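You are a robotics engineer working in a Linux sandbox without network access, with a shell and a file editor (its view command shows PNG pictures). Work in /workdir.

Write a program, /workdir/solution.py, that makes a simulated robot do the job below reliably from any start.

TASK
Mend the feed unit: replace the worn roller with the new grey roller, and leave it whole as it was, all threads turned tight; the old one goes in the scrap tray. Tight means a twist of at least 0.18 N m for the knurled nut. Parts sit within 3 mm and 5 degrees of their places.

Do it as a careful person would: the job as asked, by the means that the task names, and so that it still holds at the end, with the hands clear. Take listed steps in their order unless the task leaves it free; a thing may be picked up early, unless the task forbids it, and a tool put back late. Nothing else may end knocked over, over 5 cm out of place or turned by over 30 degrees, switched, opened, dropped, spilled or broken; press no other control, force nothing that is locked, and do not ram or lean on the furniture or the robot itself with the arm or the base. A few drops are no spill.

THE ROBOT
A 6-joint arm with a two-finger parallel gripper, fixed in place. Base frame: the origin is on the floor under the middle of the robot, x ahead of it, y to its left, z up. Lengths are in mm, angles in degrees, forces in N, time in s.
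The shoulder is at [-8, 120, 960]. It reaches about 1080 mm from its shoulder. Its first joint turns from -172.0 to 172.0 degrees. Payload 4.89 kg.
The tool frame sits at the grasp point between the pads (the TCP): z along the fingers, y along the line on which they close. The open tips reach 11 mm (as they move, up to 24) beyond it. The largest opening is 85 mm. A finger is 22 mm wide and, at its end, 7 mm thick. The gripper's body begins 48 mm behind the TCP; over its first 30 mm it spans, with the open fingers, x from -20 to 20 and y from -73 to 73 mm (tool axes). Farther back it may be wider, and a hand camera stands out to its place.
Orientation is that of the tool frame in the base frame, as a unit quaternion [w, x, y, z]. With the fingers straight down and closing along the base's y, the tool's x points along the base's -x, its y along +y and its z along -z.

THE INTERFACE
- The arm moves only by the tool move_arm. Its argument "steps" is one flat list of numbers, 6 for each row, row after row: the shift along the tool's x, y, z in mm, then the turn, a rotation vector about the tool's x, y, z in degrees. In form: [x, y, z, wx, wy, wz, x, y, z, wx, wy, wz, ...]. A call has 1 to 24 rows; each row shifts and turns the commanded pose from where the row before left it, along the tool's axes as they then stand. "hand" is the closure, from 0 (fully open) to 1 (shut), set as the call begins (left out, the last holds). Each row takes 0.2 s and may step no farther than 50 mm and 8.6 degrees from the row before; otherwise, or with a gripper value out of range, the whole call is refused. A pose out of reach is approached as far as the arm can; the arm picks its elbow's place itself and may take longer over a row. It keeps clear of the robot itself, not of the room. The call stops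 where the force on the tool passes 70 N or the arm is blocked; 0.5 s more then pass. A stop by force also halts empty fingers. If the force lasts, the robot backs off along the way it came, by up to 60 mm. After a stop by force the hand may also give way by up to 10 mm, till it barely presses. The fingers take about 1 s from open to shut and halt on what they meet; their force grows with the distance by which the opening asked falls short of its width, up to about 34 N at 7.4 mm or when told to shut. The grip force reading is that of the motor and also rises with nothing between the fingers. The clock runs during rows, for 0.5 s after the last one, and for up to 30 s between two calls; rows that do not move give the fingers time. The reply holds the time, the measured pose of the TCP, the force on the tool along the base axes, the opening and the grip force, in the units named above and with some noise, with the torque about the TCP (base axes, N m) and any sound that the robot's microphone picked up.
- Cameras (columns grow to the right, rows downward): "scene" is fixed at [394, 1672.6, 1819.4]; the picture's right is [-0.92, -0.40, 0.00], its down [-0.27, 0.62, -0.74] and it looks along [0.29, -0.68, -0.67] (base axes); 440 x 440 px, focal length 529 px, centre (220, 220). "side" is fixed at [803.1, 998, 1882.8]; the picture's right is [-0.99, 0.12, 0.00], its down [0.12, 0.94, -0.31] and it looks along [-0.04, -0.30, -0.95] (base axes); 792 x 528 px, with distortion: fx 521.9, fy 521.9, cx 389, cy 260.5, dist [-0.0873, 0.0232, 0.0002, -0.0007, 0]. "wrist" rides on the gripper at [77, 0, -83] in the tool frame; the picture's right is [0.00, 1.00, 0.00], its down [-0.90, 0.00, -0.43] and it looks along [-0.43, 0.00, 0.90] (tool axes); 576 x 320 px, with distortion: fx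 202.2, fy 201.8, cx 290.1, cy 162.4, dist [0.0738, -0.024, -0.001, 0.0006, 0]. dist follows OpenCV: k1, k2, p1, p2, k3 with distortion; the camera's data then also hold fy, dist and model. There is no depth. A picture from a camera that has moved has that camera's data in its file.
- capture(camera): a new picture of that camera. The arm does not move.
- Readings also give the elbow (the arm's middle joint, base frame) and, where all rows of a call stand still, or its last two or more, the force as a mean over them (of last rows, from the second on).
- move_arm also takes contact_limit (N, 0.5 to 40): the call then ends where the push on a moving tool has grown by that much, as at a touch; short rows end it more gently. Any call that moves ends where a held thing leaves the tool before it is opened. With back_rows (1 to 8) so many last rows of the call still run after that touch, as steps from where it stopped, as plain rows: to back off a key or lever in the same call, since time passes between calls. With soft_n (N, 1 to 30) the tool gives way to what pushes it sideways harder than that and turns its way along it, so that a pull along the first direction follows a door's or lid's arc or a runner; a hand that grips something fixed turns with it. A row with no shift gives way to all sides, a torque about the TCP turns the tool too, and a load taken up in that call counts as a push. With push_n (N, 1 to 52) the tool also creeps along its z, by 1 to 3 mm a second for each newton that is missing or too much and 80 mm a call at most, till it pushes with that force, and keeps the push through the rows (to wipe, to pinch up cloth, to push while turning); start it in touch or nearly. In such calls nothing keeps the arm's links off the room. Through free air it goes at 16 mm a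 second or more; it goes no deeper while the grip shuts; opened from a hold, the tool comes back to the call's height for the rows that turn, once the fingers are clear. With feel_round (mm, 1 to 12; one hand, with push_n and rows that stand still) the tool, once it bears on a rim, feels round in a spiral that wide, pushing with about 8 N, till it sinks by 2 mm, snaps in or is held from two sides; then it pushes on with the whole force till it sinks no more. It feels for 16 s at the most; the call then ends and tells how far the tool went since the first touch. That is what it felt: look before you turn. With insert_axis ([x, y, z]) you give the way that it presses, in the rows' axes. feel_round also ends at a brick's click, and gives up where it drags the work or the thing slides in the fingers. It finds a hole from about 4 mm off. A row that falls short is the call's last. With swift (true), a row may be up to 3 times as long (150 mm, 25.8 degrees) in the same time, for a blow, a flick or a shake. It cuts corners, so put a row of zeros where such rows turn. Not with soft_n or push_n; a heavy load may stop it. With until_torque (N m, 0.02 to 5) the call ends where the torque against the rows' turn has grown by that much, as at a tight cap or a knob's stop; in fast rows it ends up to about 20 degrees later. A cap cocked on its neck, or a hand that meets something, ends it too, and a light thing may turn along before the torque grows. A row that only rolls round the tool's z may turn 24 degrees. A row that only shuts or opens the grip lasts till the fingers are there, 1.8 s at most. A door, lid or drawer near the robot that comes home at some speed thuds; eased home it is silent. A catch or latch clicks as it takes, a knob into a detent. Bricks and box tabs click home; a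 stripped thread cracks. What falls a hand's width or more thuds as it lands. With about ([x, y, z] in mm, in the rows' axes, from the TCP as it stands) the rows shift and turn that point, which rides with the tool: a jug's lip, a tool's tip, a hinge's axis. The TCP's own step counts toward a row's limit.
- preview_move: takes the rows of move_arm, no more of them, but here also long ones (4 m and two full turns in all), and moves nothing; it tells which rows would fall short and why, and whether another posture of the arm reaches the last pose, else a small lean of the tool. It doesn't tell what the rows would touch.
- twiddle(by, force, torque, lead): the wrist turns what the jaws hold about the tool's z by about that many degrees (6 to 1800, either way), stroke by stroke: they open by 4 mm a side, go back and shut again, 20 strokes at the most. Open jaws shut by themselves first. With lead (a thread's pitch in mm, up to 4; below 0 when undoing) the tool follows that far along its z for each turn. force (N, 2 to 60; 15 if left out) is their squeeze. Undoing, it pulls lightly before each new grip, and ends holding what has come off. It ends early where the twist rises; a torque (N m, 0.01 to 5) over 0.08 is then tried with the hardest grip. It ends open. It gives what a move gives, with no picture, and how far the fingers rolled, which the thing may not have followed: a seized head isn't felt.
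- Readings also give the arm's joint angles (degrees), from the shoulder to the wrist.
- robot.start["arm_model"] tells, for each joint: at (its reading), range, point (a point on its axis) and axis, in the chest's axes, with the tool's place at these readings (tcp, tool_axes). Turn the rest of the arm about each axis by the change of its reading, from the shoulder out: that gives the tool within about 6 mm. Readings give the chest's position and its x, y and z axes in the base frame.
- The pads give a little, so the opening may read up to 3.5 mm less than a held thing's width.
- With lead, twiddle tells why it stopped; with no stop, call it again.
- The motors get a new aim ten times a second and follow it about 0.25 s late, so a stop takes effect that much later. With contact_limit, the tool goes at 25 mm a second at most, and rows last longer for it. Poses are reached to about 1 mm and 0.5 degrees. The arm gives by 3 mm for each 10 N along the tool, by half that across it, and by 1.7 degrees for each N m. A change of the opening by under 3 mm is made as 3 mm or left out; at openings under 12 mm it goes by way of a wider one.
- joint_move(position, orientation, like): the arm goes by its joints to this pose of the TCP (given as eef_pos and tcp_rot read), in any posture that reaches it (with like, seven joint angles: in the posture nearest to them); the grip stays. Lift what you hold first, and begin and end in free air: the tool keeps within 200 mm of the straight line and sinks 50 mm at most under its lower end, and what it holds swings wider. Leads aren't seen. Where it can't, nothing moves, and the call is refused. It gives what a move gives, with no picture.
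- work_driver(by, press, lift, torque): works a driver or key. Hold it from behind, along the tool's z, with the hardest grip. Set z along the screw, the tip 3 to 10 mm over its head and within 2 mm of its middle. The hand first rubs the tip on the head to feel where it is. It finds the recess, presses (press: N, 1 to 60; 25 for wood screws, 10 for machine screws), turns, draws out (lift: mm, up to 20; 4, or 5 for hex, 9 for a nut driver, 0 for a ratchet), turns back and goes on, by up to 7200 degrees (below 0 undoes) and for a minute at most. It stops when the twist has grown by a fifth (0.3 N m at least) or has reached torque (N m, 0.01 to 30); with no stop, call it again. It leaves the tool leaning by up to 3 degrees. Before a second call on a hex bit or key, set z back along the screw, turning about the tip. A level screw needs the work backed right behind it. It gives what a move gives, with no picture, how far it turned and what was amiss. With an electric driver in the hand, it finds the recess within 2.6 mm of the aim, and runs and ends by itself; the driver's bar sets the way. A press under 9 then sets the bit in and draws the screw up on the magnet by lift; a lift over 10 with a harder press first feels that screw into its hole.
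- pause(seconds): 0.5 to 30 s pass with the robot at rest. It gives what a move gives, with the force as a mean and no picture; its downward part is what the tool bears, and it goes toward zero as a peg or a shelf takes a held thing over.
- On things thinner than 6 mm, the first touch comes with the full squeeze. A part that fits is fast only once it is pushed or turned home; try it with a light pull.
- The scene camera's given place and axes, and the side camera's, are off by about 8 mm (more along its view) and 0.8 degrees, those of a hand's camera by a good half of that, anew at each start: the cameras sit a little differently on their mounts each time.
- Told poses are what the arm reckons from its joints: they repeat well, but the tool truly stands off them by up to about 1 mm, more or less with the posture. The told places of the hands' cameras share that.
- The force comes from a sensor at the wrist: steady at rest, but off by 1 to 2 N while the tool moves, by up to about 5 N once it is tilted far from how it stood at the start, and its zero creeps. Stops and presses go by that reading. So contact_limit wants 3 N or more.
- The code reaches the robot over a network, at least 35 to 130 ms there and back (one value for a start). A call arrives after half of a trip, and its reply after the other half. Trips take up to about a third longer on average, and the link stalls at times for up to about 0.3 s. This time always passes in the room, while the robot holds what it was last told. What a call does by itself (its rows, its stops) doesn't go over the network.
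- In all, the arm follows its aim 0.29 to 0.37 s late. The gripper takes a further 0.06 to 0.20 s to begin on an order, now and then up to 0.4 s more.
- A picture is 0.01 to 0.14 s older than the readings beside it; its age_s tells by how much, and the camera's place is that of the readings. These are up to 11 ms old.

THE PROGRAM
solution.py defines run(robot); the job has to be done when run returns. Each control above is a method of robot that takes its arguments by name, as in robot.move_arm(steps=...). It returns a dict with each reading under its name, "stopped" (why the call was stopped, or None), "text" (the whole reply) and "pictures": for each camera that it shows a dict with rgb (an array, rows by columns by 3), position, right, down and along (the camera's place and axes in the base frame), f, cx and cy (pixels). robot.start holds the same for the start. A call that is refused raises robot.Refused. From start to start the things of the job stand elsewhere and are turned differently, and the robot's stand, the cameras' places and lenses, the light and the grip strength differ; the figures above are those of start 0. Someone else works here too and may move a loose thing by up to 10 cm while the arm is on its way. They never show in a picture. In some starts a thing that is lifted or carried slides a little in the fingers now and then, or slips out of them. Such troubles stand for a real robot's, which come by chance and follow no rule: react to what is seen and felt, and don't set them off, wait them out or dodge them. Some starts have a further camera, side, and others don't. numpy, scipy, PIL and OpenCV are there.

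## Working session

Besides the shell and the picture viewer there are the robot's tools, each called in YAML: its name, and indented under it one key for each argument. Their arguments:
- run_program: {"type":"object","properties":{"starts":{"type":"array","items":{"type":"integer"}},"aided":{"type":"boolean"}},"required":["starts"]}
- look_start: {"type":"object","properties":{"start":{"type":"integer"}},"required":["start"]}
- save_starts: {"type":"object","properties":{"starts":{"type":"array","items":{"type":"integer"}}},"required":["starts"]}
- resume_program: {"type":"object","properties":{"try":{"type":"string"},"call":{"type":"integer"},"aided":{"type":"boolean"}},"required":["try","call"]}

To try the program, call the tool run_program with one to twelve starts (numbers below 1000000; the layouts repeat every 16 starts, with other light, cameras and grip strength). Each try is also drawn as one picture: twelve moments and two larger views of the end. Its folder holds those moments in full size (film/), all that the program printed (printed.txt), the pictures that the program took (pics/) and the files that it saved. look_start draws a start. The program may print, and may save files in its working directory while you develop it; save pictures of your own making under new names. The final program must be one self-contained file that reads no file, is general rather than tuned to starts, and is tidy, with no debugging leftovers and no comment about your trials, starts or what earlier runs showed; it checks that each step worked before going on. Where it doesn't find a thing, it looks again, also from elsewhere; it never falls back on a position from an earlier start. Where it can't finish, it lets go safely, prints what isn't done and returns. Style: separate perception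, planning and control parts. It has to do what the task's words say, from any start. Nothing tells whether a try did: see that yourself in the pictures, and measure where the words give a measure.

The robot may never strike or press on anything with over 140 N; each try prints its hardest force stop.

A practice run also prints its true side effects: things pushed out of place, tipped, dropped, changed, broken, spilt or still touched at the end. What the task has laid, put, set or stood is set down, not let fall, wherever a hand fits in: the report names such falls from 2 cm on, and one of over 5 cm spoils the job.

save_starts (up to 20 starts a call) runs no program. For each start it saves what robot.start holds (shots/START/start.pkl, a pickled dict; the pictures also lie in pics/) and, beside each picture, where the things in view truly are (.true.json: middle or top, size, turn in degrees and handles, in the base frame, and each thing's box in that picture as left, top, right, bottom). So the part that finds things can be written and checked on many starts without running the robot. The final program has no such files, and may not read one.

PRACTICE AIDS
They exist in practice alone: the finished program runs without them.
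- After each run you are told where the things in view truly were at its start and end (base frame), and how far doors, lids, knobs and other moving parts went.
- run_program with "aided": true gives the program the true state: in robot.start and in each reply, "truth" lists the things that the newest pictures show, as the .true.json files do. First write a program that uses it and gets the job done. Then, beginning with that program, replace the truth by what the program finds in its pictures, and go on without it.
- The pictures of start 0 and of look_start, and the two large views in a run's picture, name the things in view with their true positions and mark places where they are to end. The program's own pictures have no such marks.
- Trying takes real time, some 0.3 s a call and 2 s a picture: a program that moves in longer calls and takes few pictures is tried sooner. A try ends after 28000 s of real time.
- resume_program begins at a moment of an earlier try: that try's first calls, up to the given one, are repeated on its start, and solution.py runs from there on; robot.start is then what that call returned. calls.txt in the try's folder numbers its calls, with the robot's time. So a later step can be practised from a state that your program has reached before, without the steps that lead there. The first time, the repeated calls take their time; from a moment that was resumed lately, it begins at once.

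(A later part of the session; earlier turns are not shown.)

```bash
cd /workdir; ls; ls runs | tail -20; wc -l src/*; cat dev/ev.sh dev/lg.sh
```

```text
__pycache__
build.sh
dev
pics
runs
shots
solution.py
src
src_bak1
src_bak2
src_bak3
start0
017_start41
017_start42
017_start46
018_start33
019_start32
019_start33
019_start36
019_start37
019_start39
019_start41
019_start42
019_start43
020_start32
020_start34
020_start36
020_start37
020_start40
020_start41
020_start45
020_start47
   215 src/a_model.py
   239 src/b_view.py
   186 src/c_search.py
   126 src/d_room.py
   253 src/d_scene.py
   441 src/e_plan.py
   155 src/f_control.py
   657 src/g_job.py
  2272 total
#!/bin/sh
# ev.sh run from to : events between two call numbers
f=$(ls -d /workdir/runs/*$1)/log.txt
awk -v a=$2 -v b=$3 '$1>=a && $1<=b' $f | grep "${4:-^ *[0-9]* *[0-9.]* *\(!!\|! \(travel\|pick\|descend\|drag\|put_on\|lift\|sight\)\|> \(drag\|search\|park\)\|= \(cand\|exam\|plan_grip\|grip\|track \)\|\..* S \)}" | sed 's/  */ /g; s/np.float64//g; s/swift.: True/sw/; s/swift.: False//; s/contact_limit/cl/' | cut -c1-${5:-200}
#!/bin/sh
# lg.sh run pattern before after [nth]
f=$(ls -d /workdir/runs/*$1)/log.txt
n=$(grep -n "$2" $f | sed -n "${5:-1}p" | cut -d: -f1)
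sed -n "$((n-$3)),$((n+$4))p" $f | sed 's/  */ /g; s/np.float64//g; s/swift.: True/sw/; s/swift.: False//; s/contact_limit/cl/' | cut -c1-${6:-190}
```

```bash
cd /workdir; grep -v '^ *\.' runs/020_start40/log.txt | cut -c1-200 | tail -70
```

```text
 420  730.6    > travel 
 421  733.5     . 8 {'swift': True} [822.9, 409.3, 995.5] y-121 t0.3 F [0.4, 0.7, 0.2] Mz -0.01 o 85.1 
 422  733.5    > travel 
 423  736.3     . 10 {'swift': True} [822.7, 409.7, 995.8] y19 t0.3 F [0.2, 0.7, 0.3] Mz 0.01 o 85.1 
 424  736.3    > travel 
 425  739.1     . 10 {'swift': True} [822.8, 409.7, 995.7] y159 t0.5 F [-0.1, -0.3, 0.6] Mz -0.01 o 85.1 
 426  739.1   = track_unit  True [662.0 586.6 780.0 y33.6 t0.0] err [ 0.  -0.4  0. ] yaw 34.0 tilt 0 0.58/1658 0.58/1657 cpu 0.7
 426  739.1   = is_seated bridge plate False err [-83.   30.6  77.5] yaw 35.0 tilt 90 0.12/976 cpu 0.1
 426  739.1   = candidates bridge plate []  cpu 1.8
 426  739.1   > look_around 
 426  739.1    > travel 
 427  744.8     . 12 {'swift': True} [616.1, 664.7, 996.8] y-179 t0.4 F [0.6, 0.3, 0.6] Mz 0.01 o 85.1 
 428  744.8    > travel 
 429  748.2     . 13 {'swift': True} [616.4, 664.7, 996.9] y41 t0.5 F [0.5, 0.2, 0.8] Mz -0.02 o 85.1 
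 430  748.2    > travel 
 431  751.6     . 13 {'swift': True} [616.3, 664.6, 997.1] y-99 t0.4 F [0.4, 0.3, 1.0] Mz -0.01 o 85.1 
 432  751.6   = track_unit  True [662.1 586.8 780.0 y33.7 t0.0] err [ 0.1 -0.2  0. ] yaw 34.0 tilt 0 0.56/2510 0.56/2512 cpu 1.0
 432  751.6   = is_seated bridge plate False err [-82.9  30.8  77.5] yaw 35.0 tilt 90 0.11/1517 cpu 0.1
 432  751.6   = candidates bridge plate []  cpu 2.0
 432  751.6   > look_around 
 432  751.6    > travel 
 433  756.9     . 7 {'swift': True} [731.7, 546.4, 996.1] y-110 t0.5 F [0.5, 0.6, 0.6] Mz 0.0 o 85.1 
 434  756.9    > travel 
 435  759.7     . 10 {'swift': True} [731.9, 546.7, 996.1] y30 t0.5 F [0.2, 0.2, 0.4] Mz 0.01 o 85.1 
 436  759.7    > travel 
 437  762.5     . 10 {'swift': True} [731.7, 546.5, 996.0] y170 t0.4 F [0.0, 0.1, 0.9] Mz -0.01 o 85.1 
 438  762.5   = track_unit  True [662.1 586.7 780.0 y33.7 t0.0] err [ 0.1 -0.3  0. ] yaw 34.0 tilt 0 0.57/3337 0.57/3337 cpu 1.3
 438  762.5   = is_seated bridge plate False err [-82.9  30.7  77.5] yaw 35.0 tilt 90 0.12/2012 cpu 0.1
 438  762.5   = candidates bridge plate []  cpu 2.3
 438  762.5   > look_around 
 438  762.5    > travel 
 439  768.0     . 5 {'swift': True} [650.8, 480.9, 997.0] y169 t0.4 F [0.8, 0.0, 0.4] Mz -0.02 o 85.1 
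 440  768.0    > travel 
 441  770.8     . 10 {'swift': True} [650.9, 481.1, 996.9] y29 t0.2 F [0.6, 0.1, 0.5] Mz 0.0 o 85.1 
 442  770.8    > travel 
 443  773.6     . 10 {'swift': True} [650.9, 481.1, 996.6] y-111 t0.2 F [0.6, 0.1, 0.4] Mz 0.01 o 85.1 
 444  773.6   = track_unit  True [662.1 586.7 780.0 y33.7 t0.0] err [ 0.1 -0.3  0. ] yaw 34.0 tilt 0 0.58/4101 0.58/4101 cpu 1.5
 444  773.6   = is_seated bridge plate False err [-82.9  30.7  77.5] yaw 35.0 tilt 90 0.12/2501 cpu 0.1
 444  773.6   = candidates bridge plate [('0.28', '[642.4 529.9 814.0 y33.5 t90.0]', 'err [-102.6  -26.1   22. ] yaw 35.0 tilt 90')]  cpu 2.4
 444  773.6   > look_around 
 444  773.6    > travel 
 445  779.0     . 3 {'swift': True} [642.2, 530.2, 990.8] y-107 t0.3 F [0.3, -0.3, 1.0] Mz -0.02 o 85.1 
 446  779.0    > travel 
 447  781.7     . 10 {'swift': True} [642.2, 530.0, 990.8] y33 t0.3 F [0.5, -0.4, 0.7] Mz -0.01 o 85.1 
 448  781.7    > travel 
 449  784.5     . 10 {'swift': True} [642.2, 530.2, 990.8] y172 t0.3 F [0.2, -0.2, 0.9] Mz -0.01 o 85.1 
 450  784.5   = examine bridge plate 0.23 [644.4 521.1 811.9 y36.3 t86.9] up 87 err [-100.6  -34.9   19.9] yaw 35.0 tilt 90 0.12/404 0.20/389 0.23/382 0.17/338 0.16/277 0.17/460 0.21/359 0.20/389 cpu 
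 450  784.5   > look_around 
 450  784.5    > travel 
 451  788.4     . 13 {'swift': True} [883.6, 268.3, 994.9] y149 t0.5 F [0.3, 0.6, 0.8] Mz -0.02 o 85.1 
 452  788.4    > travel 
 453  791.1     . 10 {'swift': True} [883.7, 268.2, 995.7] y9 t0.2 F [0.2, -0.1, 0.9] Mz 0.01 o 85.1 
 454  791.1    > travel 
 455  794.0     . 10 {'swift': True} [883.8, 268.3, 995.3] y-131 t0.5 F [0.8, 0.3, 0.7] Mz -0.01 o 85.1 
 456  794.0   = track_unit  True [662.1 586.7 780.0 y33.7 t0.0] err [ 0.1 -0.3  0. ] yaw 34.0 tilt 0 0.58/4285 0.58/4284 cpu 1.7
 456  794.0   = is_seated bridge plate False err [-82.9  30.7  77.5] yaw 35.0 tilt 90 0.12/2501 cpu 0.1
 456  794.0   = candidates bridge plate [('0.29', '[841.7 1056.4 784.5 y48.7 t0.0]', 'err [ 96.7 500.4  -7.5] yaw 35.0 tilt 90')]  cpu 2.7
 456  794.0   > look_around 
 456  794.0    > travel 
 457  803.5     . 20 {'swift': True} [544.4, 654.6, 1111.7] y-96 t0.3 F [0.5, -0.2, 0.8] Mz -0.01 o 85.1 
 458  803.5    > travel 
 459  806.2     . 10 {'swift': True} [544.6, 654.6, 1111.9] y44 t0.4 F [0.5, 0.5, 1.1] Mz -0.01 o 85.1 
 460  806.2    > travel 
 461  809.0     . 10 {'swift': True} [544.7, 654.7, 1112.2] y-176 t0.5 F [0.0, 0.4, 0.7] Mz -0.01 o 85.1 
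 462  809.0   = examine bridge plate 0.32 [863.6 1035.0 791.9 y33.7 t84.5] up 85 err [118.6 479.   -0.1] yaw 35.0 tilt 90 0.24/55 0.21/59 0.31/53 0.31/58 0.20/80 0.24/55 0.32/55 cpu 0.3
 462  809.0   ! search GiveUp('the bridge plate was not found')
 462  809.0  > leave_off 
 462  809.0   > recover 
 463  812.1    . 10 {'contact_limit': 15.0} [534.7, 640.9, 1156.4] y-176 t0.5 F [0.6, 0.2, 0.0] Mz 0.01 o 85.1 
 464  817.0   . 21 {'contact_limit': 15.0} [497.9, 590.2, 1237.0] y-176 t0.5 F [0.3, 0.3, 0.6] Mz 0.0 o 85.1 
```

```bash
cd /workdir; cat src/a_model.py src/c_search.py
```

```text
"""Replaces the worn roller of the feed unit with the new grey one.

The file has five parts: the geometry of the things, perception, planning, control and the job.
Lengths are in mm, angles in degrees, forces in N and torques in N m. A pose is a 4 x 4 matrix.
"""
import copy
from contextlib import suppress
from dataclasses import dataclass, field

import cv2
import numpy as np
from scipy import ndimage
from scipy.sparse.csgraph import connected_components
from scipy.spatial import cKDTree
from scipy.spatial.transform import Rotation

# ======================================================================================
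# Geometry
# ======================================================================================

UP = np.array([0.0, 0.0, 1.0])


def rotation(vector):
    return Rotation.from_rotvec(vector, degrees=True).as_matrix()


def rotation_vector(matrix):
    return Rotation.from_matrix(matrix).as_rotvec(degrees=True)


def frame(position=(0, 0, 0), axes=None):
    pose = np.eye(4)
    pose[:3, 3] = position
    if axes is not None:
        pose[:3, :3] = axes
    return pose


def upright(position, yaw=0.0):
    return frame(position, rotation(UP * yaw))


def transform(pose, points):
    return np.asarray(points, float) @ pose[:3, :3].T + pose[:3, 3]


def inverse(pose):
    return frame(-pose[:3, :3].T @ pose[:3, 3], pose[:3, :3].T)


def shifted(pose, shift):
    return frame(pose[:3, 3] + shift, pose[:3, :3])


def unit_vector(vector):
    return vector / np.maximum(np.linalg.norm(vector, axis=-1, keepdims=True), 1e-9)


def heading(angle):
    return np.array([np.cos(np.radians(angle)), np.sin(np.radians(angle)), 0.0])


def bearing(vector):
    return float(np.degrees(np.arctan2(vector[1], vector[0])))


def wrap(angle, period=360.0):
    return (angle + period / 2) % period - period / 2


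def yaw_of(pose):
    return bearing(pose[:3, 0])


def tilt_of(pose):
    """The angle between a pose's z axis and the vertical, either way up."""
    return float(np.degrees(np.arccos(min(1.0, abs(pose[2, 2])))))


def gap(a, b):
    """The level distance between two poses."""
    return float(np.linalg.norm(a[:2, 3] - b[:2, 3]))


def distance(a, b):
    return float(np.linalg.norm(a[:3, 3] - b[:3, 3]))


def angle_between(a, b):
    return float(np.linalg.norm(rotation_vector(a[:3, :3] @ b[:3, :3].T)))


def ring(radius, z, x=0.0, count=36):
    angles = np.linspace(0, 2 * np.pi, count, endpoint=False)
    return np.stack([x + radius * np.cos(angles), radius * np.sin(angles), np.full(count, z)], 1)


def rounded_rectangle(length, width, corner, z):
    angles = np.linspace(0, np.pi / 2, 5)
    points = []
    for quarter, (sx, sy) in enumerate([(1, 1), (-1, 1), (-1, -1), (1, -1)]):
        for angle in angles + quarter * np.pi / 2:
            points.append([sx * (length / 2 - corner) + corner * np.cos(angle),
                           sy * (width / 2 - corner) + corner * np.sin(angle), z])
    return np.array(points)


@dataclass
class Solid:
    """A convex body: points that span it, and the rims and holes on its flat faces.

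    A rim or hole is (closed line of points, +1 on the top face or -1 on the bottom face).
    """
    hull: np.ndarray
    rims: list = field(default_factory=list)
    holes: list = field(default_factory=list)
    weight: float = 1.0

    def moved(self, x=0.0, z=0.0):
        shift = np.array([x, 0.0, z])
        return Solid(self.hull + shift, [(line + shift, side) for line, side in self.rims],
                     [(line + shift, side) for line, side in self.holes], self.weight)


def turned(profile, bore=0.0, weight=1.0):
    """A body of revolution from (radius, z) pairs, the same at both ends."""
    hull = np.vstack([ring(r, side * z) for r, z in profile for side in (1, -1)])
    radius, top = max(profile, key=lambda pair: pair[1])
    return Solid(hull, [(ring(radius, side * top), side) for side in (1, -1)],
                 [(ring(bore, side * top), side) for side in (1, -1) if bore], weight)


def slab(length, width, height, corner, holes=(), weight=1.0):
    faces = [(rounded_rectangle(length, width, corner, side * height / 2), side) for side in (1, -1)]
    bores = [(ring(r, side * height / 2, x), side) for x, r in holes for side in (1, -1)]
    return Solid(np.vstack([line for line, _ in faces]), faces, bores, weight)


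@dataclass(frozen=True, eq=False)
class Kind:
    """A kind of loose part. Its frame is at its middle, with z along its bore."""
    name: str
    solids: list
    length: float
    width: float
    height: float
    colour: str
    seat: float       # height of its middle over the bench, in the assembled unit

    @property
    def hull(self):
        return np.vstack([solid.hull for solid in self.solids])

    @property
    def round(self):
        return self.length == self.width


STUD_SPACING = 52.0
STUD_TOP = 102.0
SHAFT_TOP = 96.0
BASE_TOP = 22.0
THREAD_PITCH = 1.0
THREAD_LENGTH = 6.0

ROLLER_BODY = turned([(14.5, 20.0), (17.6, 16.6), (18.1, 4.0)], bore=4.3)
NUT_HEAD = Solid(np.vstack([ring(r, z) for r, z in ((12.1, 7), (13, 6.1), (13, -1.7), (12.1, -2.6))]),
                 [(ring(12.1, 7), 1), (ring(12.1, -2.6), -1)], [(ring(3.2, 7), 1)])
NUT_HUB = Solid(np.vstack([ring(6.8, -2.6), ring(6.8, -7)]), [(ring(6.8, -7), -1)], [(ring(3.2, -7), -1)])
NUT = Kind("knurled nut", [NUT_HEAD, NUT_HUB], 26, 26, 14, "steel", 101.0)
PLATE = Kind("bridge plate", [slab(130, 24, 9, 6, [(-STUD_SPACING, 3.8), (0, 4.2), (STUD_SPACING, 3.8)])],
             130, 24, 9, "dark", 89.5)
BUSH = Kind("brass bush", [turned([(11.0, 6.0)], bore=4.3)], 22, 22, 12, "brass", 78.0)
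WORN_ROLLER = Kind("worn roller", [ROLLER_BODY], 36, 36, 40, "brown", 52.0)
GREY_ROLLER = Kind("grey roller", [ROLLER_BODY], 36, 36, 40, "dark", 52.0)
TRAY = Kind("scrap tray", [slab(126, 96, 28, 7)], 126, 96, 28, "red", 0.0)
TRAY_FLOOR = 4.0
TRAY_WALLS = [np.array([(x, y, z) for x in xs for y in ys for z in (-14, 14)]) * [side, side, 1]
              for xs, ys in (((60, 64), (-49, 49)), ((-64, 64), (45, 49))) for side in (1, -1)]

# The unit's frame lies on the bench under the shaft, with x toward a stud.
BARE_UNIT = [slab(143, 83, BASE_TOP, 1).moved(z=BASE_TOP / 2),
             turned([(22.0, 5.0)], weight=0.3).moved(z=27.0),
             turned([(4.0, 31.0)], weight=0.5).moved(z=SHAFT_TOP - 33.0)]
for stud in (-STUD_SPACING, STUD_SPACING):
    BARE_UNIT += [Solid(np.vstack([ring(10.6, BASE_TOP, stud), ring(8.5, BASE_TOP + 6, stud)]), weight=0.5),
                  turned([(8.0, 29.0)]).moved(stud, 56.0), turned([(3.0, 8.5)]).moved(stud, STUD_TOP - 8.5)]


def seat_offset(kind, stud=0):
    return frame((stud * STUD_SPACING, 0, kind.seat))


def unit_solids(fitted):
    """The solids of the unit with these (kind, stud) parts on it; stud is -1 or 1, or 0 for the shaft."""
    return BARE_UNIT + [solid.moved(stud * STUD_SPACING, kind.seat) for kind, stud in fitted for solid in kind.solids]


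def off_upright(kind, pose):
    """The angle by which a part would have to be tipped to stand as it does in the unit; only a nut has a top."""
    return 180 - tilt_of(pose) if kind is NUT and pose[2, 2] < 0 else tilt_of(pose)


def by_its_ends(held):
    """Whether fingers close on the flat ends of a part that has this pose in the tool frame."""
    return abs(held[1, 2]) > 0.7


def grip_width(kind, held):
    return kind.height if by_its_ends(held) else kind.width


def lowest_point(kind, pose):
    return transform(pose, kind.hull)[:, 2].min()


class Grid:
    """A square of level cells around a point."""

    def __init__(self, centre, half, cell):
        self.cell = cell
        steps = np.arange(-half, half + cell / 2, cell)
        self.xy = np.stack(np.meshgrid(centre[0] + steps, centre[1] + steps), -1)

    def look(self, view, z):
        """The view laid flat at height z, and where it shows anything."""
        pixels = view.project(np.dstack([self.xy, np.full(self.xy.shape[:2], z)]))
        return view.sample(pixels), view.shows(pixels)

    def index(self, points):
        index = np.rint((np.asarray(points)[..., :2] - self.xy[0, 0]) / self.cell).astype(np.int32)
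        return np.clip(index, 0, len(self.xy) - 1)

    def value(self, values, points):
        index = self.index(points)
        return values[index[..., 1], index[..., 0]]


def usual_colour(samples):
    """The middle colour of the brighter half of the samples."""
    return np.median(samples[samples.sum(1) >= np.median(samples.sum(1))], 0)


def colour_measure(rgb, colour):
    """Rises with how much each pixel has of the colour."""
    red, green, blue = rgb[..., 0], rgb[..., 1], rgb[..., 2]
    total = red + green + blue + 60
    if colour == "brown":
        return 3 * (red - blue) / total
    if colour == "brass":
        return 2 * (red + green - 2 * blue) / total
    if colour == "red":
        return 3 * (red - green) / total
    return -np.log(total)


def best_cells(score, spacing, count):
    peaks = np.argwhere((score == ndimage.maximum_filter(score, spacing | 1)) & (score > 0))
    return sorted(map(tuple, peaks), key=lambda peak: -score[peak])[:count]


def find_blobs(views, region, z, colour, size, crowding, count):
    """The (x, y, 0) at which a disc of this colour and size, at height z, stands out from its surroundings.

    Of the eight sectors round the disc, as many as `crowding` may be taken by other things.
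    """
    grid = Grid(region.centre, region.radius + size, float(np.clip(size / 8, 1.5, 4)))
    from_bare = region.bench.grid.value(region.bench.from_bare, grid.xy)
    bare = from_bare == 0
    total, seen = np.zeros((2, *bare.shape), np.float32)
    for view in views:
        rgb, shown = grid.look(view, z)
        if shown.any():
            measure = colour_measure(rgb, colour)
            measure -= np.median(measure[shown & bare if (shown & bare).any() else shown])
            total += shown * (np.abs(measure) if colour == "steel" else measure)
            seen += shown
    steps = np.arange(-int(1.5 * size / grid.cell), int(1.5 * size / grid.cell) + 1) * grid.cell / size
    offsets = steps + 1j * steps[:, None]
    band, sector = (abs(offsets) > 0.8) & (abs(offsets) <= 1.3), np.angle(offsets, deg=True) // 45 % 8
    disc, *sectors = (cv2.filter2D(total / np.maximum(seen, 1), -1, mask / np.float32(mask.sum()))
                      for mask in [abs(offsets) <= 0.45] + [band & (sector == index) for index in range(8)])
    score = (disc - np.sort(sectors, 0)[7 - crowding] - 0.05) * (seen > 0) * region.holds(grid.xy)
    score /= 1 + 3 * from_bare / region.slack
    return [(*grid.xy[cell], 0.0) for cell in best_cells(score, int(size / grid.cell), count)]


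def find_outlines(views, region, z, solids, count):
    """The (x, y, yaw) at which the rims of the solids' top faces, with their frame at height z, match best."""
    grid = Grid(region.centre, region.radius + 90, 3.0)
    levels = {}
    for solid in solids:
        for line, side in solid.rims + solid.holes:
            if side > 0 and solid.weight > 0.9:
                points, tangents = spread_along(line, line[:, :2], 4.0)
                marks = np.column_stack([points[:, 0] + 1j * points[:, 1], tangents[:, 1] - 1j * tangents[:, 0]])
                levels[line[0, 2]] = np.vstack([levels.get(line[0, 2], marks[:0]), marks])
    yaws = np.arange(0, 180, 4.0)
    margin = 30
    size = len(grid.xy) - 2 * margin
    scores = np.zeros((len(yaws), size, size), np.float32)
    for level, marks in levels.items():
        total, seen = np.zeros(grid.xy.shape[:2], complex), np.zeros(grid.xy.shape[:2])
        for view in views:
            rgb, shown = grid.look(view, z + level)
            slope = cv2.Sobel(rgb, cv2.CV_32F, 1, 0) + 1j * cv2.Sobel(rgb, cv2.CV_32F, 0, 1)
            shown = ndimage.binary_erosion(shown)
            total += shown * np.sum(slope ** 2, -1) / (np.sum(np.abs(slope) ** 2, -1) + 3 * 50.0 ** 2)
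            seen += shown
        doubled = (total / np.maximum(seen, 1)).astype(np.complex64)
        for score, yaw in zip(scores, yaws):
            for place, normal in marks * np.exp(1j * np.radians(yaw)):
                row, column = (margin + int(round(value / grid.cell)) for value in (place.imag, place.real))
                score += (doubled[row:row + size, column:column + size] * np.complex64(np.conj(normal ** 2))).real
    xy = grid.xy[margin:-margin, margin:-margin]
    cells = best_cells(scores.max(0) * region.holds(xy), 7, count)
    return [(*xy[cell], yaws[np.argmax(scores[:, cell[0], cell[1]])]) for cell in cells]


def looks_like(views, kind, pose):
    """Whether the part's colour shows at this pose, taking the bench in each view for white."""
    ratios = []
    for view in views:
        mask = np.zeros(view.free.shape, np.uint8)
        cv2.fillConvexPoly(mask, view.hull_of(transform(pose, kind.hull)), 1)
        body = (cv2.erode(mask, np.ones((3, 3), np.uint8)) & view.free) > 0
        if body.sum() > 15:
            measure = colour_measure(view.image[body], kind.colour)
            truest = np.median(view.image[body][measure >= np.median(measure)], 0)
            ratios.append((truest + 8) / (usual_colour(view.image[view.free > 0][::7]) + 8))
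    if not ratios:
        return False
    red, green, blue = np.median(ratios, 0)
    return {"dark": green < 0.85 and 0.65 < red / blue < 1.25,
            "steel": 0.75 < red / blue < 1.3,
            "brown": red > 1.4 * blue and 1.1 < red / green < 2.3,
            "brass": green > 1.3 * blue and red < 1.6 * green,
            "red": red > 1.6 * green and green < 1.3 * blue}[kind.colour]


def on_its_side(kind, x, y, yaw, floor):
    return upright((x, y, floor + kind.width / 2), yaw) @ frame(axes=rotation([90, 0, 0]))


def resting_poses(kind, x, y, yaw, floor):
    """The ways a part can rest on a level floor: standing, on its head, and on its side."""
    poses = [upright((x, y, floor + kind.height / 2), yaw)]
    if kind is NUT:
        poses.append(poses[0] @ frame(axes=rotation([180, 0, 0])))
    turns = {NUT: range(0, 360, 30), PLATE: [yaw], TRAY: []}.get(kind, range(0, 180, 30))
    return poses + [on_its_side(kind, x, y, turn, floor) for turn in turns]


def settled(kind, pose, floor):
    """How a part comes to rest when it is let go at this pose."""
    if tilt_of(pose) > 60:
        return on_its_side(kind, *pose[:2, 3], bearing(pose[:3, 2]) + 90, floor)
    return resting_poses(kind, *pose[:2, 3], yaw_of(pose), floor)[int(off_upright(kind, pose) > 90)]


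def play_of(kind, pose):
    return ROUND if kind.round and tilt_of(pose) < 1 else FLAT


def seeing(views, point, count):
    """The nearest views that show this point."""
    shown = [view for view in views if view.shows(view.project(point))]
    return sorted(shown, key=lambda view: np.linalg.norm(view.pose()[:3, 3] - point))[:count]


def best_fit(views, kind, starts, play=None, reaches=(6, 4, 2.5, 1.5, 1.5)):
    """The (edge support, pose) of the best fit of the part from any of these poses."""
    fits = []
    for start in starts:
        pose = fit_edges(views, kind.solids, start, play or play_of(kind, start), reaches)
        support, count = edge_support(views, kind.solids, pose)
        fits.append((support * (count > 25), pose))
    return max(fits, key=lambda fit: fit[0])


def likely_places(views, kind, region, floor):
    """The (x, y, yaw) at which the part may rest on this floor, going by its outline, its bore or its colour."""
    if not kind.round:
        return find_outlines(views, region, floor + kind.height / 2, kind.solids, 8)
    return (find_blobs(views, region, floor + kind.height, "dark", 7.5, 0, 8)
            + find_blobs(views, region, floor + 0.6 * kind.height, kind.colour, kind.width, 3, 10))


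def search_unit(views, fitted, region, bench, play=FLAT):
    """The (edge support, pose) of the best match for the unit with these parts on it, or (0, None)."""
    solids = unit_solids(fitted)
    best = (0.0, None)
    for x, y, yaw in find_outlines(views, region, bench, solids, 5):
        near = seeing(views, np.array([x, y, bench + 60]), 3)
        if near:
            pose = fit_edges(near, solids, upright((x, y, bench), yaw), play, (8, 6, 4, 2.5, 1.5))
            support, count = edge_support(near, solids, pose)
            if count > 80 and support > best[0]:
                best = (support, pose)
    return best
```

```bash
cd /workdir; cat src/d_scene.py
```

```text
@dataclass(eq=False)
class Part:
    """A part, the stud or shaft that it belongs on, and what is known of it."""
    kind: Kind
    stud: int = 0
    fitted: bool = True
    pose: np.ndarray = None      # where it was last seen, while it is loose
    lost: bool = False
    undone: float = 0.0          # how far a nut stands above its seat
    tight: bool = False
    misses: list = field(default_factory=list)     # where it was looked for in vain
    grips: list = field(default_factory=list)      # the tool poses tried on it since it was last held

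    def go_missing(self, pose):
        self.fitted, self.lost, self.pose = False, True, pose
        self.misses.append(pose)

    def rule_out(self, pose):
        self.misses += [pose] * 3

    def turn_up(self, pose):
        """Takes note of where it was found, a long part the same way round as before."""
        if not self.kind.round and self.pose is not None and pose[:3, 0] @ self.pose[:3, 0] < 0:
            pose = pose @ upright((0, 0, 0), 180)
        if self.pose is not None and gap(self.pose, pose) > 20:
            self.grips = []
        self.lost, self.pose = False, pose


SURE_SUPPORT = 0.58     # shares of a model's edges that the pictures confirm
GOOD_SUPPORT = 0.36
FAIR_SUPPORT = 0.30
HELD_SUPPORT = 0.25
TIPS = [(0, 0, 0), (25, 0, 0), (-25, 0, 0), (0, 15, 0), (0, -15, 0)]
NEAR, FAR = (2.5, 1.5, 1.5), (9, 6, 4, 2.5, 1.5)      # how many pixels off an edge is sought, round by round


def as_screen(solid):
    """The solid as something that only hides others."""
    return Solid(solid.hull, weight=0.0)


def inside(points, body, margin):
    """Which points lie over or under a convex body, or within the margin of it."""
    return depth_inside(cv2.convexHull(body[:, :2].astype(np.float32))[:, 0].astype(float), points[:, :2]) > -margin


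def in_fingers(tool, pose):
    """A part's pose in the tool frame, once the fingers have centred and squared it."""
    held = inverse(tool) @ pose
    z = unit_vector(held[:3, 2] * ([0, 1, 0] if by_its_ends(held) else [1, 0, 1]))
    y = np.array([1.0, 0.0, 0.0] if by_its_ends(held) else [0.0, np.copysign(1.0, held[1, 1]), 0.0])
    return frame(held[:3, 3] * [1, 0, 1], np.stack([np.cross(y, z), y, z], 1))


def level_axes(tool):
    """Axes with y along the fingers' closing line and z up."""
    return rotation(UP * (bearing(tool[:3, 1]) - 90))


def measure_held(view, kind, held):
    """A part's pose in the tool frame just after it is gripped, while its height is still known."""
    play = (3, 0.5, 0, 0, 0, 0 if kind.round else 0.3)
    pose = fit_edges([view], kind.solids, view.tool @ held, play, (4, 2.5, 1.5, 1.5), axes=level_axes(view.tool))
    return inverse(view.tool) @ pose if edge_support([view], kind.solids, pose)[0] > GOOD_SUPPORT else held


def track_held(view, kind, held):
    """The (edge support, pose in the tool frame) of a held part that may have slid down or pivoted."""
    def fit(slide, play, handicap):
        pose = fit_edges([view], kind.solids, shifted(start, -UP * slide), play, (4, 2.5, 1.5),
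                         axes=level_axes(view.tool))
        return edge_support([view], kind.solids, pose)[0] - handicap, pose

    start, slides = view.tool @ held, np.arange(0, min(kind.height, 24), 3.0)
    slid = [fit(slide, (0.1, 0.1, 5, 0, 0, 0), 0.07) for slide in slides]
    fits = [fit(0.0, (0.4, 0.4, 0, 0, 0, 0), 0.0)] + [item for item in slid if item[1][2, 3] < start[2, 3] - 1.2]
    fits += [fit(slide, (0.5, 0.1, 5, 0, 10, 0), 0.15) for slide in slides]
    support, pose = max(fits, key=lambda item: item[0])
    return support, inverse(view.tool) @ pose


class Scene:
    """What is known of the bench and of the things on it."""

    def __init__(self):
        self.worn, self.grey = Part(WORN_ROLLER), Part(GREY_ROLLER, fitted=False)
        self.bush, self.plate, self.nuts = Part(BUSH), Part(PLATE), [Part(NUT, -1), Part(NUT, 1)]
        self.tray = Part(TRAY, fitted=False)
        self.parts = [self.worn, self.grey, self.bush, self.plate, *self.nuts]
        self.things = [self.tray, *self.parts]
        self.unit = self.map = None
        self.room = np.zeros((0, 3))

    @property
    def bench(self):
        return self.unit[2, 3]

    def fitted(self):
        return [(part.kind, part.stud) for part in self.parts if part.fitted]

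    def seat(self, part):
        return self.unit @ seat_offset(part.kind, part.stud)

    def place(self, part):
        return shifted(self.seat(part), UP * part.undone) if part.fitted else part.pose

    def loose_bodies(self, without=None):
        """The hulls of the things off the unit whose place is known."""
        bodies = [transform(part.pose, part.kind.hull) for part in self.parts
                  if part is not without and not (part.fitted or part.lost or part.pose is None)]
        if self.tray is not without and self.tray.pose is not None:
            bodies += [transform(self.tray.pose, wall) for wall in TRAY_WALLS]
        return bodies

    def bodies(self, without=None):
        """The hulls of all things whose place is known."""
        bodies = [transform(self.unit, solid.hull) for solid in BARE_UNIT]
        bodies += [transform(self.place(part), part.kind.hull) for part in self.parts
                   if part.fitted and part is not without]
        return bodies + self.loose_bodies(without)

    def lift_all(self, rise):
        self.unit = shifted(self.unit, UP * rise)
        self.room = self.room + UP * rise
        for part in (self.grey, self.tray):
            part.pose = None if part.pose is None else shifted(part.pose, UP * rise)

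    def set_room(self, points):
        self.room = obstacle_tops(points, self.bench)
        self.room = np.vstack([self.room, boards(self.room, self.bench)])
        self.clear_room()

    def clear_room(self):
        """Takes the points that belong to the known things out of the room."""
        for body in self.bodies():
            self.room = self.room[~inside(self.room, body, 12) | (self.room[:, 2] > self.bench + TALL)]

    def screened(self, views, part, pose):
        """The views without what the other things hide of a part at this pose."""
        bodies = [body for body in self.bodies(without=part)
                  if body[:, 2].max() > lowest_point(part.kind, pose) + 5 and part.kind is not TRAY
                  and np.linalg.norm(body[:, :2].mean(0) - pose[:2, 3]) > 5]
        return [view.without(body for body in bodies
                             if np.linalg.norm(body[:, :2] - view.pose()[:2, 3], axis=1).min() < gap(view.pose(), pose))
                for view in views]

    def track_unit(self, views):
        """Follows the unit by its fixed parts. Returns whether it was seen."""
        solids = BARE_UNIT + [as_screen(solid) for solid in unit_solids(self.fitted())[len(BARE_UNIT):]]
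        fits = [fit_edges(views, solids, self.unit, FLAT, reaches) for reaches in (NEAR, FAR)]
        (support, count), pose = max(((edge_support(views, solids, pose), pose) for pose in fits),
                                     key=lambda fit: fit[0])
        if support > GOOD_SUPPORT and count > 80:
            self.unit = pose
            return True
        return False

    def track(self, views, part):
        """Follows a loose part that has moved little. Returns whether it was seen."""
        views = self.screened(views, part, part.pose)
        support, pose = max((best_fit(views, part.kind, [part.pose], reaches=reaches) for reaches in (NEAR, FAR)),
                            key=lambda fit: fit[0])
        if support > SURE_SUPPORT or support > FAIR_SUPPORT and looks_like(views, part.kind, pose):
            part.pose = pose
            return True
        return False

    def floors(self):
        """The (hull, height over the bench) of the things that a loose part may come to rest on."""
        floors = [(transform(self.unit, BARE_UNIT[0].hull), BASE_TOP)]
        if self.tray.pose is not None:
            floors.append((transform(self.tray.pose, TRAY.hull), TRAY_FLOOR))
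        if self.plate.fitted:
            floors.append((transform(self.seat(self.plate), PLATE.hull), PLATE.seat + PLATE.height / 2))
        return floors

    def floors_under(self, pose):
        return [height for hull, height in self.floors() if inside(pose[None, :3, 3], hull, 0)[0]] or [0.0]

    def is_taken(self, point, part):
        """Whether something other than the part is known to be at this point."""
        return any(inside(point[None], body, 3)[0] and body[:, 2].min() - 3 < point[2] < body[:, 2].max() + 3
                   for body in self.bodies(without=part))

    def match(self, views, part, place, floor):
        """The (edge support, pose) of the best way for the part to rest at about this (x, y, yaw)."""
        poses = resting_poses(part.kind, *place, self.bench + floor)
        middle = poses[0][:3, 3]
        near = seeing(self.screened(seeing(views, middle, 8), part, poses[0]), middle, 4)
        if not near or not looks_like(near, part.kind, poses[0]):
            return 0.0, poses[0]
        support, pose = best_fit(near, part.kind, poses)
        possible = part is self.tray or floor in self.floors_under(pose) and not self.is_taken(pose[:3, 3], part)
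        return support * (possible and looks_like(near, part.kind, pose)), pose

    def candidates(self, views, part, centre, radius):
        """The (edge support, pose) of all that may be this loose part, the likeliest first."""
        regions = [(Region(centre, radius, self.map, 80 if part is self.tray else 35), 0.0)]
        if part is not self.tray:
            regions += [(Region(hull.mean(0), 75, self.map, 200), height) for hull, height in self.floors()]
        found = []
        for region, floor in regions:
            others = [body for body in self.bodies(without=part) if body[:, 2].max() > self.bench + floor + 3]
            for place in likely_places([view.without(others) for view in views], part.kind, region, self.bench + floor):
                support, pose = self.match(views, part, place, floor)
                support -= 0.1 * self.map.grid.value(self.map.from_bare, pose[:3, 3]) / region.slack
                if support > HELD_SUPPORT and sum(gap(pose, miss) < 10 for miss in part.misses) < 3:
                    found.append((support, pose))
        found.sort(key=lambda item: -item[0])
        return [item for rank, item in enumerate(found) if all(gap(item[1], pose) > 15 for _, pose in found[:rank])]

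    def examine(self, views, part, pose):
        """The (edge support, pose) of a candidate in views from near by, where it may also prove to be tilted."""
        under = lowest_point(part.kind, pose) - self.bench
        floor = min(self.floors_under(pose), key=lambda height: abs(height - under))
        support, pose = self.match(views, part, (*pose[:2, 3], yaw_of(pose)), floor)
        views = self.screened(views, part, pose)
        starts = [pose @ frame(axes=rotation(tip)) for tip in TIPS]
        starts += resting_poses(part.kind, *pose[:2, 3], yaw_of(pose), self.bench + floor)[:2]
        tilted = best_fit(views, part.kind, starts, ANYHOW, FAR[:2] + FAR)
        if part is not self.tray and tilted[0] > support + 0.1 and looks_like(views, part.kind, tilted[1]):
            return tilted
        return support, pose

    def may_be_seated(self, part):
        """Whether the part's seat is open and has all that belongs under it."""
        if part is self.tray:
            return False
        under = [other.kind.seat for other in self.parts if other.fitted and other.kind is not NUT]
        if part.kind is NUT:
            return self.plate.fitted
        return len(under) == [GREY_ROLLER.seat, BUSH.seat, PLATE.seat].index(part.kind.seat)

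    def is_seated(self, views, part, least=HELD_SUPPORT):
        """Whether a part that nothing covers is seen at its place on the unit."""
        seat = shifted(self.seat(part), UP * part.undone)
        support, pose = best_fit(self.screened(views, part, seat), part.kind, [seat], reaches=(3, 2, 1.5))
        return support > least and gap(pose, seat) < 2.5

    def find_seated(self, views, part):
        """Whether a lost part has come to rest on its shaft or stud. It then counts as fitted."""
        if self.may_be_seated(part):
            for part.undone in (THREAD_LENGTH, THREAD_LENGTH / 2, 0.0) if part.kind is NUT else (0.0,):
                if self.is_seated(views, part, GOOD_SUPPORT):
                    part.fitted, part.lost, part.tight, part.pose = True, False, False, None
                    return True
        return False

    def is_scrapped(self, part):
        return not (part.fitted or part.lost or part.pose is None) and TRAY_FLOOR in self.floors_under(part.pose)
```

```bash
cd /workdir; grep -v '^ *[0-9]* *[0-9.]* *\(\.\|> travel\)' runs/020_start40/log.txt | sed 's/  */ /g' | cut -c1-170 | awk '$1>=330 && $1<=420'
```

```text
(no output)
```

```bash
cd /workdir; cat src/g_job.py | sed -n 1,330p
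```

```text
# ======================================================================================
# The job
# ======================================================================================

TIGHT_TWIST = 0.30     # what the wrist reads when a nut is well over the twist that is asked
NUT_OPENING = NUT.width + 10
MOST_STEPS = 80        # the job takes about 15 steps when nothing goes wrong


class Worker:
    """Looks for things, and takes, carries and sets down parts."""

    def __init__(self, robot):
        self.robot = robot
        self.shape = ArmShape(robot.start)
        self.arm = Arm(robot, self.shape)
        self.scene = Scene()
        self.load = self.held = None      # the part in the fingers, and its pose in the tool frame

    def terrain(self, without=None):
        return Terrain(self.shape, self.scene.unit[:3, 3], self.scene.room, self.scene.bodies(without))

    def travel(self, goal):
        points = hand_points(self.arm.opening)
        if self.load:
            points = np.vstack([points, transform(self.held, body_points(self.load.kind))])
            self.arm.move(plan_route(self.terrain(), self.arm.aim, goal, points, 2, 16), 18)
        else:
            self.arm.move(plan_route(self.terrain(), self.arm.aim, goal, points, 3, 20), 32, 16)

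    def look(self):
        view = self.arm.look()
        if self.load:
            view.hide(transform(view.tool @ self.held, self.load.kind.hull))
        return view

    def look_around(self, target, height, count=3):
        views = []
        tools = plan_outlooks(self.terrain(), target, height, count)
        if tools and self.shape.turn_between(self.arm.aim, tools[0]) > self.shape.turn_between(self.arm.aim, tools[-1]):
            tools.reverse()
        for tool in tools:
            self.travel(tool)
            if not self.load:
                self.arm.open_to(85)
            views.append(self.look())
        return views

    # ---- Getting to know the bench

    def stereo_views(self, tool):
        views = []
        for shift in ((0, 0, 0), (0, 55, 0), (55, 0, 0), (0, -55, 0)):
            self.arm.move([self.shape.drawn_in(tool @ frame(shift), 10.0)], 45, 16)
            views.append(self.arm.look())
        return views

    def tall_things(self, azimuth, height):
        """Points on the upper parts of the tall things in this direction, seen from high up near the robot."""
        group = self.stereo_views(tool_down(self.shape.polar(azimuth, 480, height), azimuth))
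        points = stereo_points(group[0], group[1:], self.scene.bench - 25, height - 180)
        return points[points[:, 2] > self.scene.bench + TALL]

    def find_unit(self, height):
        """Looks down from high up, first where the scene camera points. Returns the views that show the unit."""
        camera, shape = self.robot.start["pictures"]["scene"], self.shape
        eye, along = np.array(camera["position"]), np.array(camera["along"])
        azimuth = shape.azimuth(eye + along * (shape.origin[2] - 110 - eye[2]) / along[2])
        self.arm.move([shape.drawn_in(shifted(self.arm.aim, UP * (height - self.arm.aim[2, 3])))], 45)
        for swing in (0, -35, 35, -70, 70, 0):
            way = np.linspace(shape.azimuth(self.arm.aim[:3, 3]), azimuth + swing, 5)[1:]
            tools = [tool_down(shape.polar(angle, 620, height), angle) for angle in way]
            self.arm.move(tools, 45, 16)
            views = self.stereo_views(tools[-1])
            points = stereo_points(views[0], views[1:], height - 600, height - 50)
            if len(points) < 200:
                continue
            centre = shape.polar(azimuth + swing, 720, bench_height(points))
            region = Region(centre, 400, BenchMap(views, centre), 70)
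            support, self.scene.unit = search_unit(views, self.scene.fitted(), region, centre[2], SINKING)
            if support > GOOD_SUPPORT:
                return views
        raise GiveUp("the feed unit was not found")

    def calibrate(self, views, reaches):
        """Fits the unit and the camera's mount together."""
        solids = unit_solids(self.scene.fitted())
        self.scene.unit = fit_edges(views, solids, self.scene.unit, SINKING, reaches, calibrate=True)
        for view in views:
            view.hide_fingers()
        if edge_support(views, solids, self.scene.unit)[0] < GOOD_SUPPORT:
            raise Mishap("the views of the unit don't agree")

    def touch_unit(self):
        """Feels the height of a nut's top, which the pictures can't tell from the camera's height on the hand."""
        scene, arm = self.scene, self.arm
        tops = [scene.seat(nut)[:3, 3] + UP * NUT.height / 2 for nut in scene.nuts]
        touch = plan_touch(self.terrain(), tops, arm.aim)
        if touch is None:
            raise GiveUp("the feed unit is out of reach")
        above = self.shape.drawn_in(shifted(touch, UP * 40))
        self.travel(above)
        arm.close()
        arm.move([shifted(touch, UP * 28)], 10)
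        rises = []
        while len(rises) < 2 or abs(rises[-1] - rises[-2]) > 0.6:
            if len(rises) > 4 or not arm.feel_to(shifted(touch, -UP * 28), 2.5, 4.0):
                raise Mishap("the nut's top was not felt")
            rises.append(arm.pose[2, 3] - touch[2, 3])
            arm.follow([shifted(touch, UP * (rises[-1] + 8))], 8.0)
        rise = np.mean(rises[-2:])
        arm.move([shifted(above, UP * min(rise, 0))], 15)
        arm.mount[:3] += rise * arm.look().told[2, :3]
        scene.lift_all(rise)

    def survey(self):
        """Maps the bench, finds the unit, the tray and the grey roller, and calibrates the hand camera."""
        scene, shape = self.scene, self.shape
        height = shape.origin[2] + 220
        self.arm.open_to(85)
        groups = [self.find_unit(height)]
        azimuth = shape.azimuth(scene.unit[:3, 3])
        for turn, aside in ((90, 20), (-90, -90)):
            place = np.append((scene.unit[:3, 3] + aside * heading(azimuth + 90))[:2], height - 25)
            groups.append(self.stereo_views(shape.drawn_in(tool_down(place, azimuth + turn), 60.0)))
        views = sum(groups, [])
        self.calibrate(views, (8, 6, 4, 2.5, 1.5))
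        points = [stereo_points(group[0], group[1:], scene.bench - 25, height - 60) for group in groups]
        scene.set_room(np.vstack(points + [self.tall_things(azimuth + swing, height + 160) for swing in (20, -20)]))
        views += self.look_around(scene.unit[:3, 3], 165, 4)
        self.calibrate(views[:12:2] + views[12:], (4, 2.5, 1.5, 1.5))
        self.touch_unit()
        for view in views:
            view.hide_fingers()
        scene.map = BenchMap(views[:12], scene.unit[:3, 3])
        scene.room = np.vstack([scene.room, scene.map.black_things])
        for part in (scene.tray, scene.grey):
            found = scene.candidates(views, part, scene.unit[:3, 3], 450)
            part.lost = not found or found[0][0] < GOOD_SUPPORT + 0.05
            part.pose = None if part.lost else found[0][1]
        scene.clear_room()

    def search(self, part):
        """Looks for a part that isn't where it was, from more and more places."""
        scene = self.scene
        last = np.append((scene.unit if part.pose is None else part.pose)[:2, 3], scene.bench)
        azimuth, views = self.shape.azimuth(last), []
        for turn, aside in ((0, 0), (-90, 170), (90, 170), (0, 120), (180, 120), (-90, 340)):
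            views += self.look_around(last + aside * heading(azimuth + turn), 220)
            scene.track_unit(views)
            if scene.find_seated(views, part):
                return
            for support, pose in scene.candidates(views, part, last, 250 + aside)[:2]:
                if support < SURE_SUPPORT or part.kind is NUT:
                    support, pose = scene.examine(self.look_around(pose[:3, 3], 50 + part.kind.length), part, pose)
                if support > GOOD_SUPPORT:
                    part.turn_up(pose)
                    scene.clear_room()
                    return
                part.rule_out(pose)
        raise GiveUp(f"the {part.kind.name} was not found")

    def search_unit_again(self):
        scene, views = self.scene, []
        for height in (190, 290):
            views += self.look_around(scene.unit[:3, 3], height)
            if scene.track_unit(views):
                return
            support, pose = search_unit(views, scene.fitted(), Region(scene.unit[:3, 3], 200, scene.map, 70),
                                        scene.bench)
            if support > GOOD_SUPPORT:
                scene.unit = upright(pose[:3, 3], yaw_of(scene.unit) + wrap(yaw_of(pose) - yaw_of(scene.unit), 180))
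                return
        raise GiveUp("the feed unit was lost from sight")

    def sight_unit(self, view):
        """Follows the unit in a view from near by. Returns whether it has stayed about where it was."""
        before = self.scene.unit
        if not self.scene.track_unit([view]):
            self.search_unit_again()
            return False
        return gap(before, self.scene.unit) + abs(wrap(yaw_of(before) - yaw_of(self.scene.unit))) < 8

    def sight(self, part):
        """Follows a loose part in a view from near by. Returns how far it has moved."""
        before = part.pose
        if self.scene.track([self.look()], part):
            return gap(before, part.pose)
        part.go_missing(before)
        raise Mishap(f"the {part.kind.name} is not where it was")

    # ---- Taking and setting down

    def descend(self, tool):
        """Goes straight to the pose with the empty hand, feeling its way."""
        arm = self.arm
        if arm.feel_to(tool, 5.0):
            if distance(arm.pose, tool) > 2.0:
                raise Mishap("the fingers met something on the way down")
            arm.follow([shifted(arm.aim, UP * 1.5)], 5.0)
        arm.settle(tool)

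    def close_on(self, part):
        """Grips a part that sits on the unit, and moves to where that pushes the unit to neither side."""
        arm = self.arm
        if not arm.grip(part.kind.width):
            part.go_missing(self.scene.seat(part))
            raise Mishap(f"the fingers missed the {part.kind.name}")
        push = arm.push @ arm.aim[:3, 1]
        if abs(push) > 3.0:
            arm.follow([arm.aim @ frame((0, 0.15 * push, 0))], 5.0)

    def take_up(self, part, pose):
        self.load, self.held = part, measure_held(self.arm.look(), part.kind, in_fingers(self.arm.pose, pose))
        part.fitted, part.pose, part.misses, part.grips = False, None, [], []

    def lift(self, height):
        """Lifts the gripped part. If it sticks, it is put back and let go."""
        start, part = self.arm.aim, self.load
        if self.arm.feel_to(shifted(start, UP * height), 4.0, 9.0):
            self.arm.feel_to(start, 4.0)
            part.go_missing(start @ self.held)
            self.let_go()
            raise Mishap(f"the {part.kind.name} sticks")

    def drag(self, part, tool, shift):
        """Draws a part out of a place where the fingers can't get round it."""
        arm = self.arm
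        self.travel(shifted(tool, UP * 30))
        arm.close()
        if arm.feel_to(shifted(tool, -UP * 8), 3.0, 4.0):
            arm.drag(shift)
        part.go_missing(shifted(part.pose, shift))
        part.grips = []
        arm.move([shifted(arm.aim, UP * 30)], 12)

    def pick(self, part):
        """Takes a loose part and lifts it a little, or else draws it into the open."""
        arm, kind, tried = self.arm, part.kind, part.grips
        for _ in range(4):
            terrain = self.terrain(part)
            cost, tool, opening = plan_grip(terrain, kind, part.pose, arm.aim, kind.height + 25,
                                            lambda tool: like_any(tool, tried))
            if cost + 100 * len(tried) > Terrain.PENALTIES[0]:
                drag_cost, *drag = plan_drag(terrain, self.scene.map, kind, part.pose)
                if drag_cost < cost + 100 * len(tried):
                    return self.drag(part, *drag)
            if tool is None:
                raise GiveUp(f"the {kind.name} is out of reach")
            planned, part.grips = part.pose, tried + [tool]
            arm.open_to(opening)
            self.travel(backed_off(tool, kind.height + 25))
            if self.sight(part) < 8:
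                break
        tool = follow_part(kind, tool, planned, part.pose)
        arm.move([backed_off(tool, kind.height + 10)], 15)
        self.descend(tool)
        if self.sight(part) > 4:
            raise Mishap(f"the {kind.name} has moved")
        if not arm.grip(grip_width(kind, inverse(tool) @ part.pose)):
            part.go_missing(part.pose)
            raise Mishap(f"the fingers missed the {kind.name}")
        self.take_up(part, part.pose)
        self.lift(25)

    def check_load(self, view):
        """Follows the held part in the fingers."""
        support, held = track_held(view, self.load.kind, self.held)
        if support < HELD_SUPPORT:
            raise Mishap(f"the {self.load.kind.name} has shifted in the fingers")
        self.held = held

    def let_go(self):
        """Opens the fingers and draws them off the part."""
        part, arm = self.load, self.arm
        self.load = None
        arm.open_to(grip_width(part.kind, self.held) + FINGER_ROOM)
        arm.move([self.shape.drawn_in(backed_off(arm.aim, part.kind.height + 22), 1.0)], 12)

    def set_down(self, tool):
        """Lowers the held part till it stands, which it should with the tool at this pose, and lets it go."""
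        part, arm = self.load, self.arm
        self.travel(shifted(tool, UP * 22))
        if not arm.feel_to(shifted(tool, -UP * 6), 3.0, 4.0):
            raise Mishap(f"nothing bears the {part.kind.name}")
        floor = TRAY_FLOOR if TRAY_FLOOR in self.scene.floors_under(tool @ self.held) else 0.0
        part.pose = settled(part.kind, arm.pose @ self.held, self.scene.bench + floor)
        self.let_go()
        part.lost = tilt_of(tool) > 20
        if not part.lost:
            self.sight(part)

    def park(self):
        scene = self.scene
        neighbours = np.vstack([filled(body) for body in scene.bodies()])
        tool = plan_parking(self.terrain(), scene.map, self.load.kind, self.held, self.arm.aim, scene.unit, neighbours)
        if tool is None:
            raise GiveUp(f"there is no room to set the {self.load.kind.name} down")
        self.set_down(tool)

    def fetch(self, part):
        """Returns whether it got the part upright and by its middle; if not, the part now lies more handily."""
        self.pick(part)
        if self.load and (tilt_in_hand(part.kind, self.held) > 3 or abs(self.held[0, 3]) > 12
                          or self.held[2, 3] > finger_reach(part.kind.width) + 2):
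            self.park()
        return self.load is not None


class Job(Worker):
    """The steps of the repair, each checked before the next."""

    def __init__(self, robot):
        super().__init__(robot)
        self.shift = np.zeros(3)      # how far the unit has been slid from its place
        self.nut_grip = None          # where the tool takes the nut that is being turned
        self.strokes = None           # the lowest and highest yaw of the strokes on that nut
        self.slides_back = 0
        self.both_tried = self.inspected = False

    def hover_over(self, plan):
        """Goes over the tool pose that `plan` gives with its lift, till the unit is seen to stay. Returns the pose."""
        for _ in range(4):
            tool, lift = plan()
            if tool is None:
                raise GiveUp("a part of the unit is out of reach")
            self.travel(shifted(tool, UP * lift))
            unit = self.scene.unit
```

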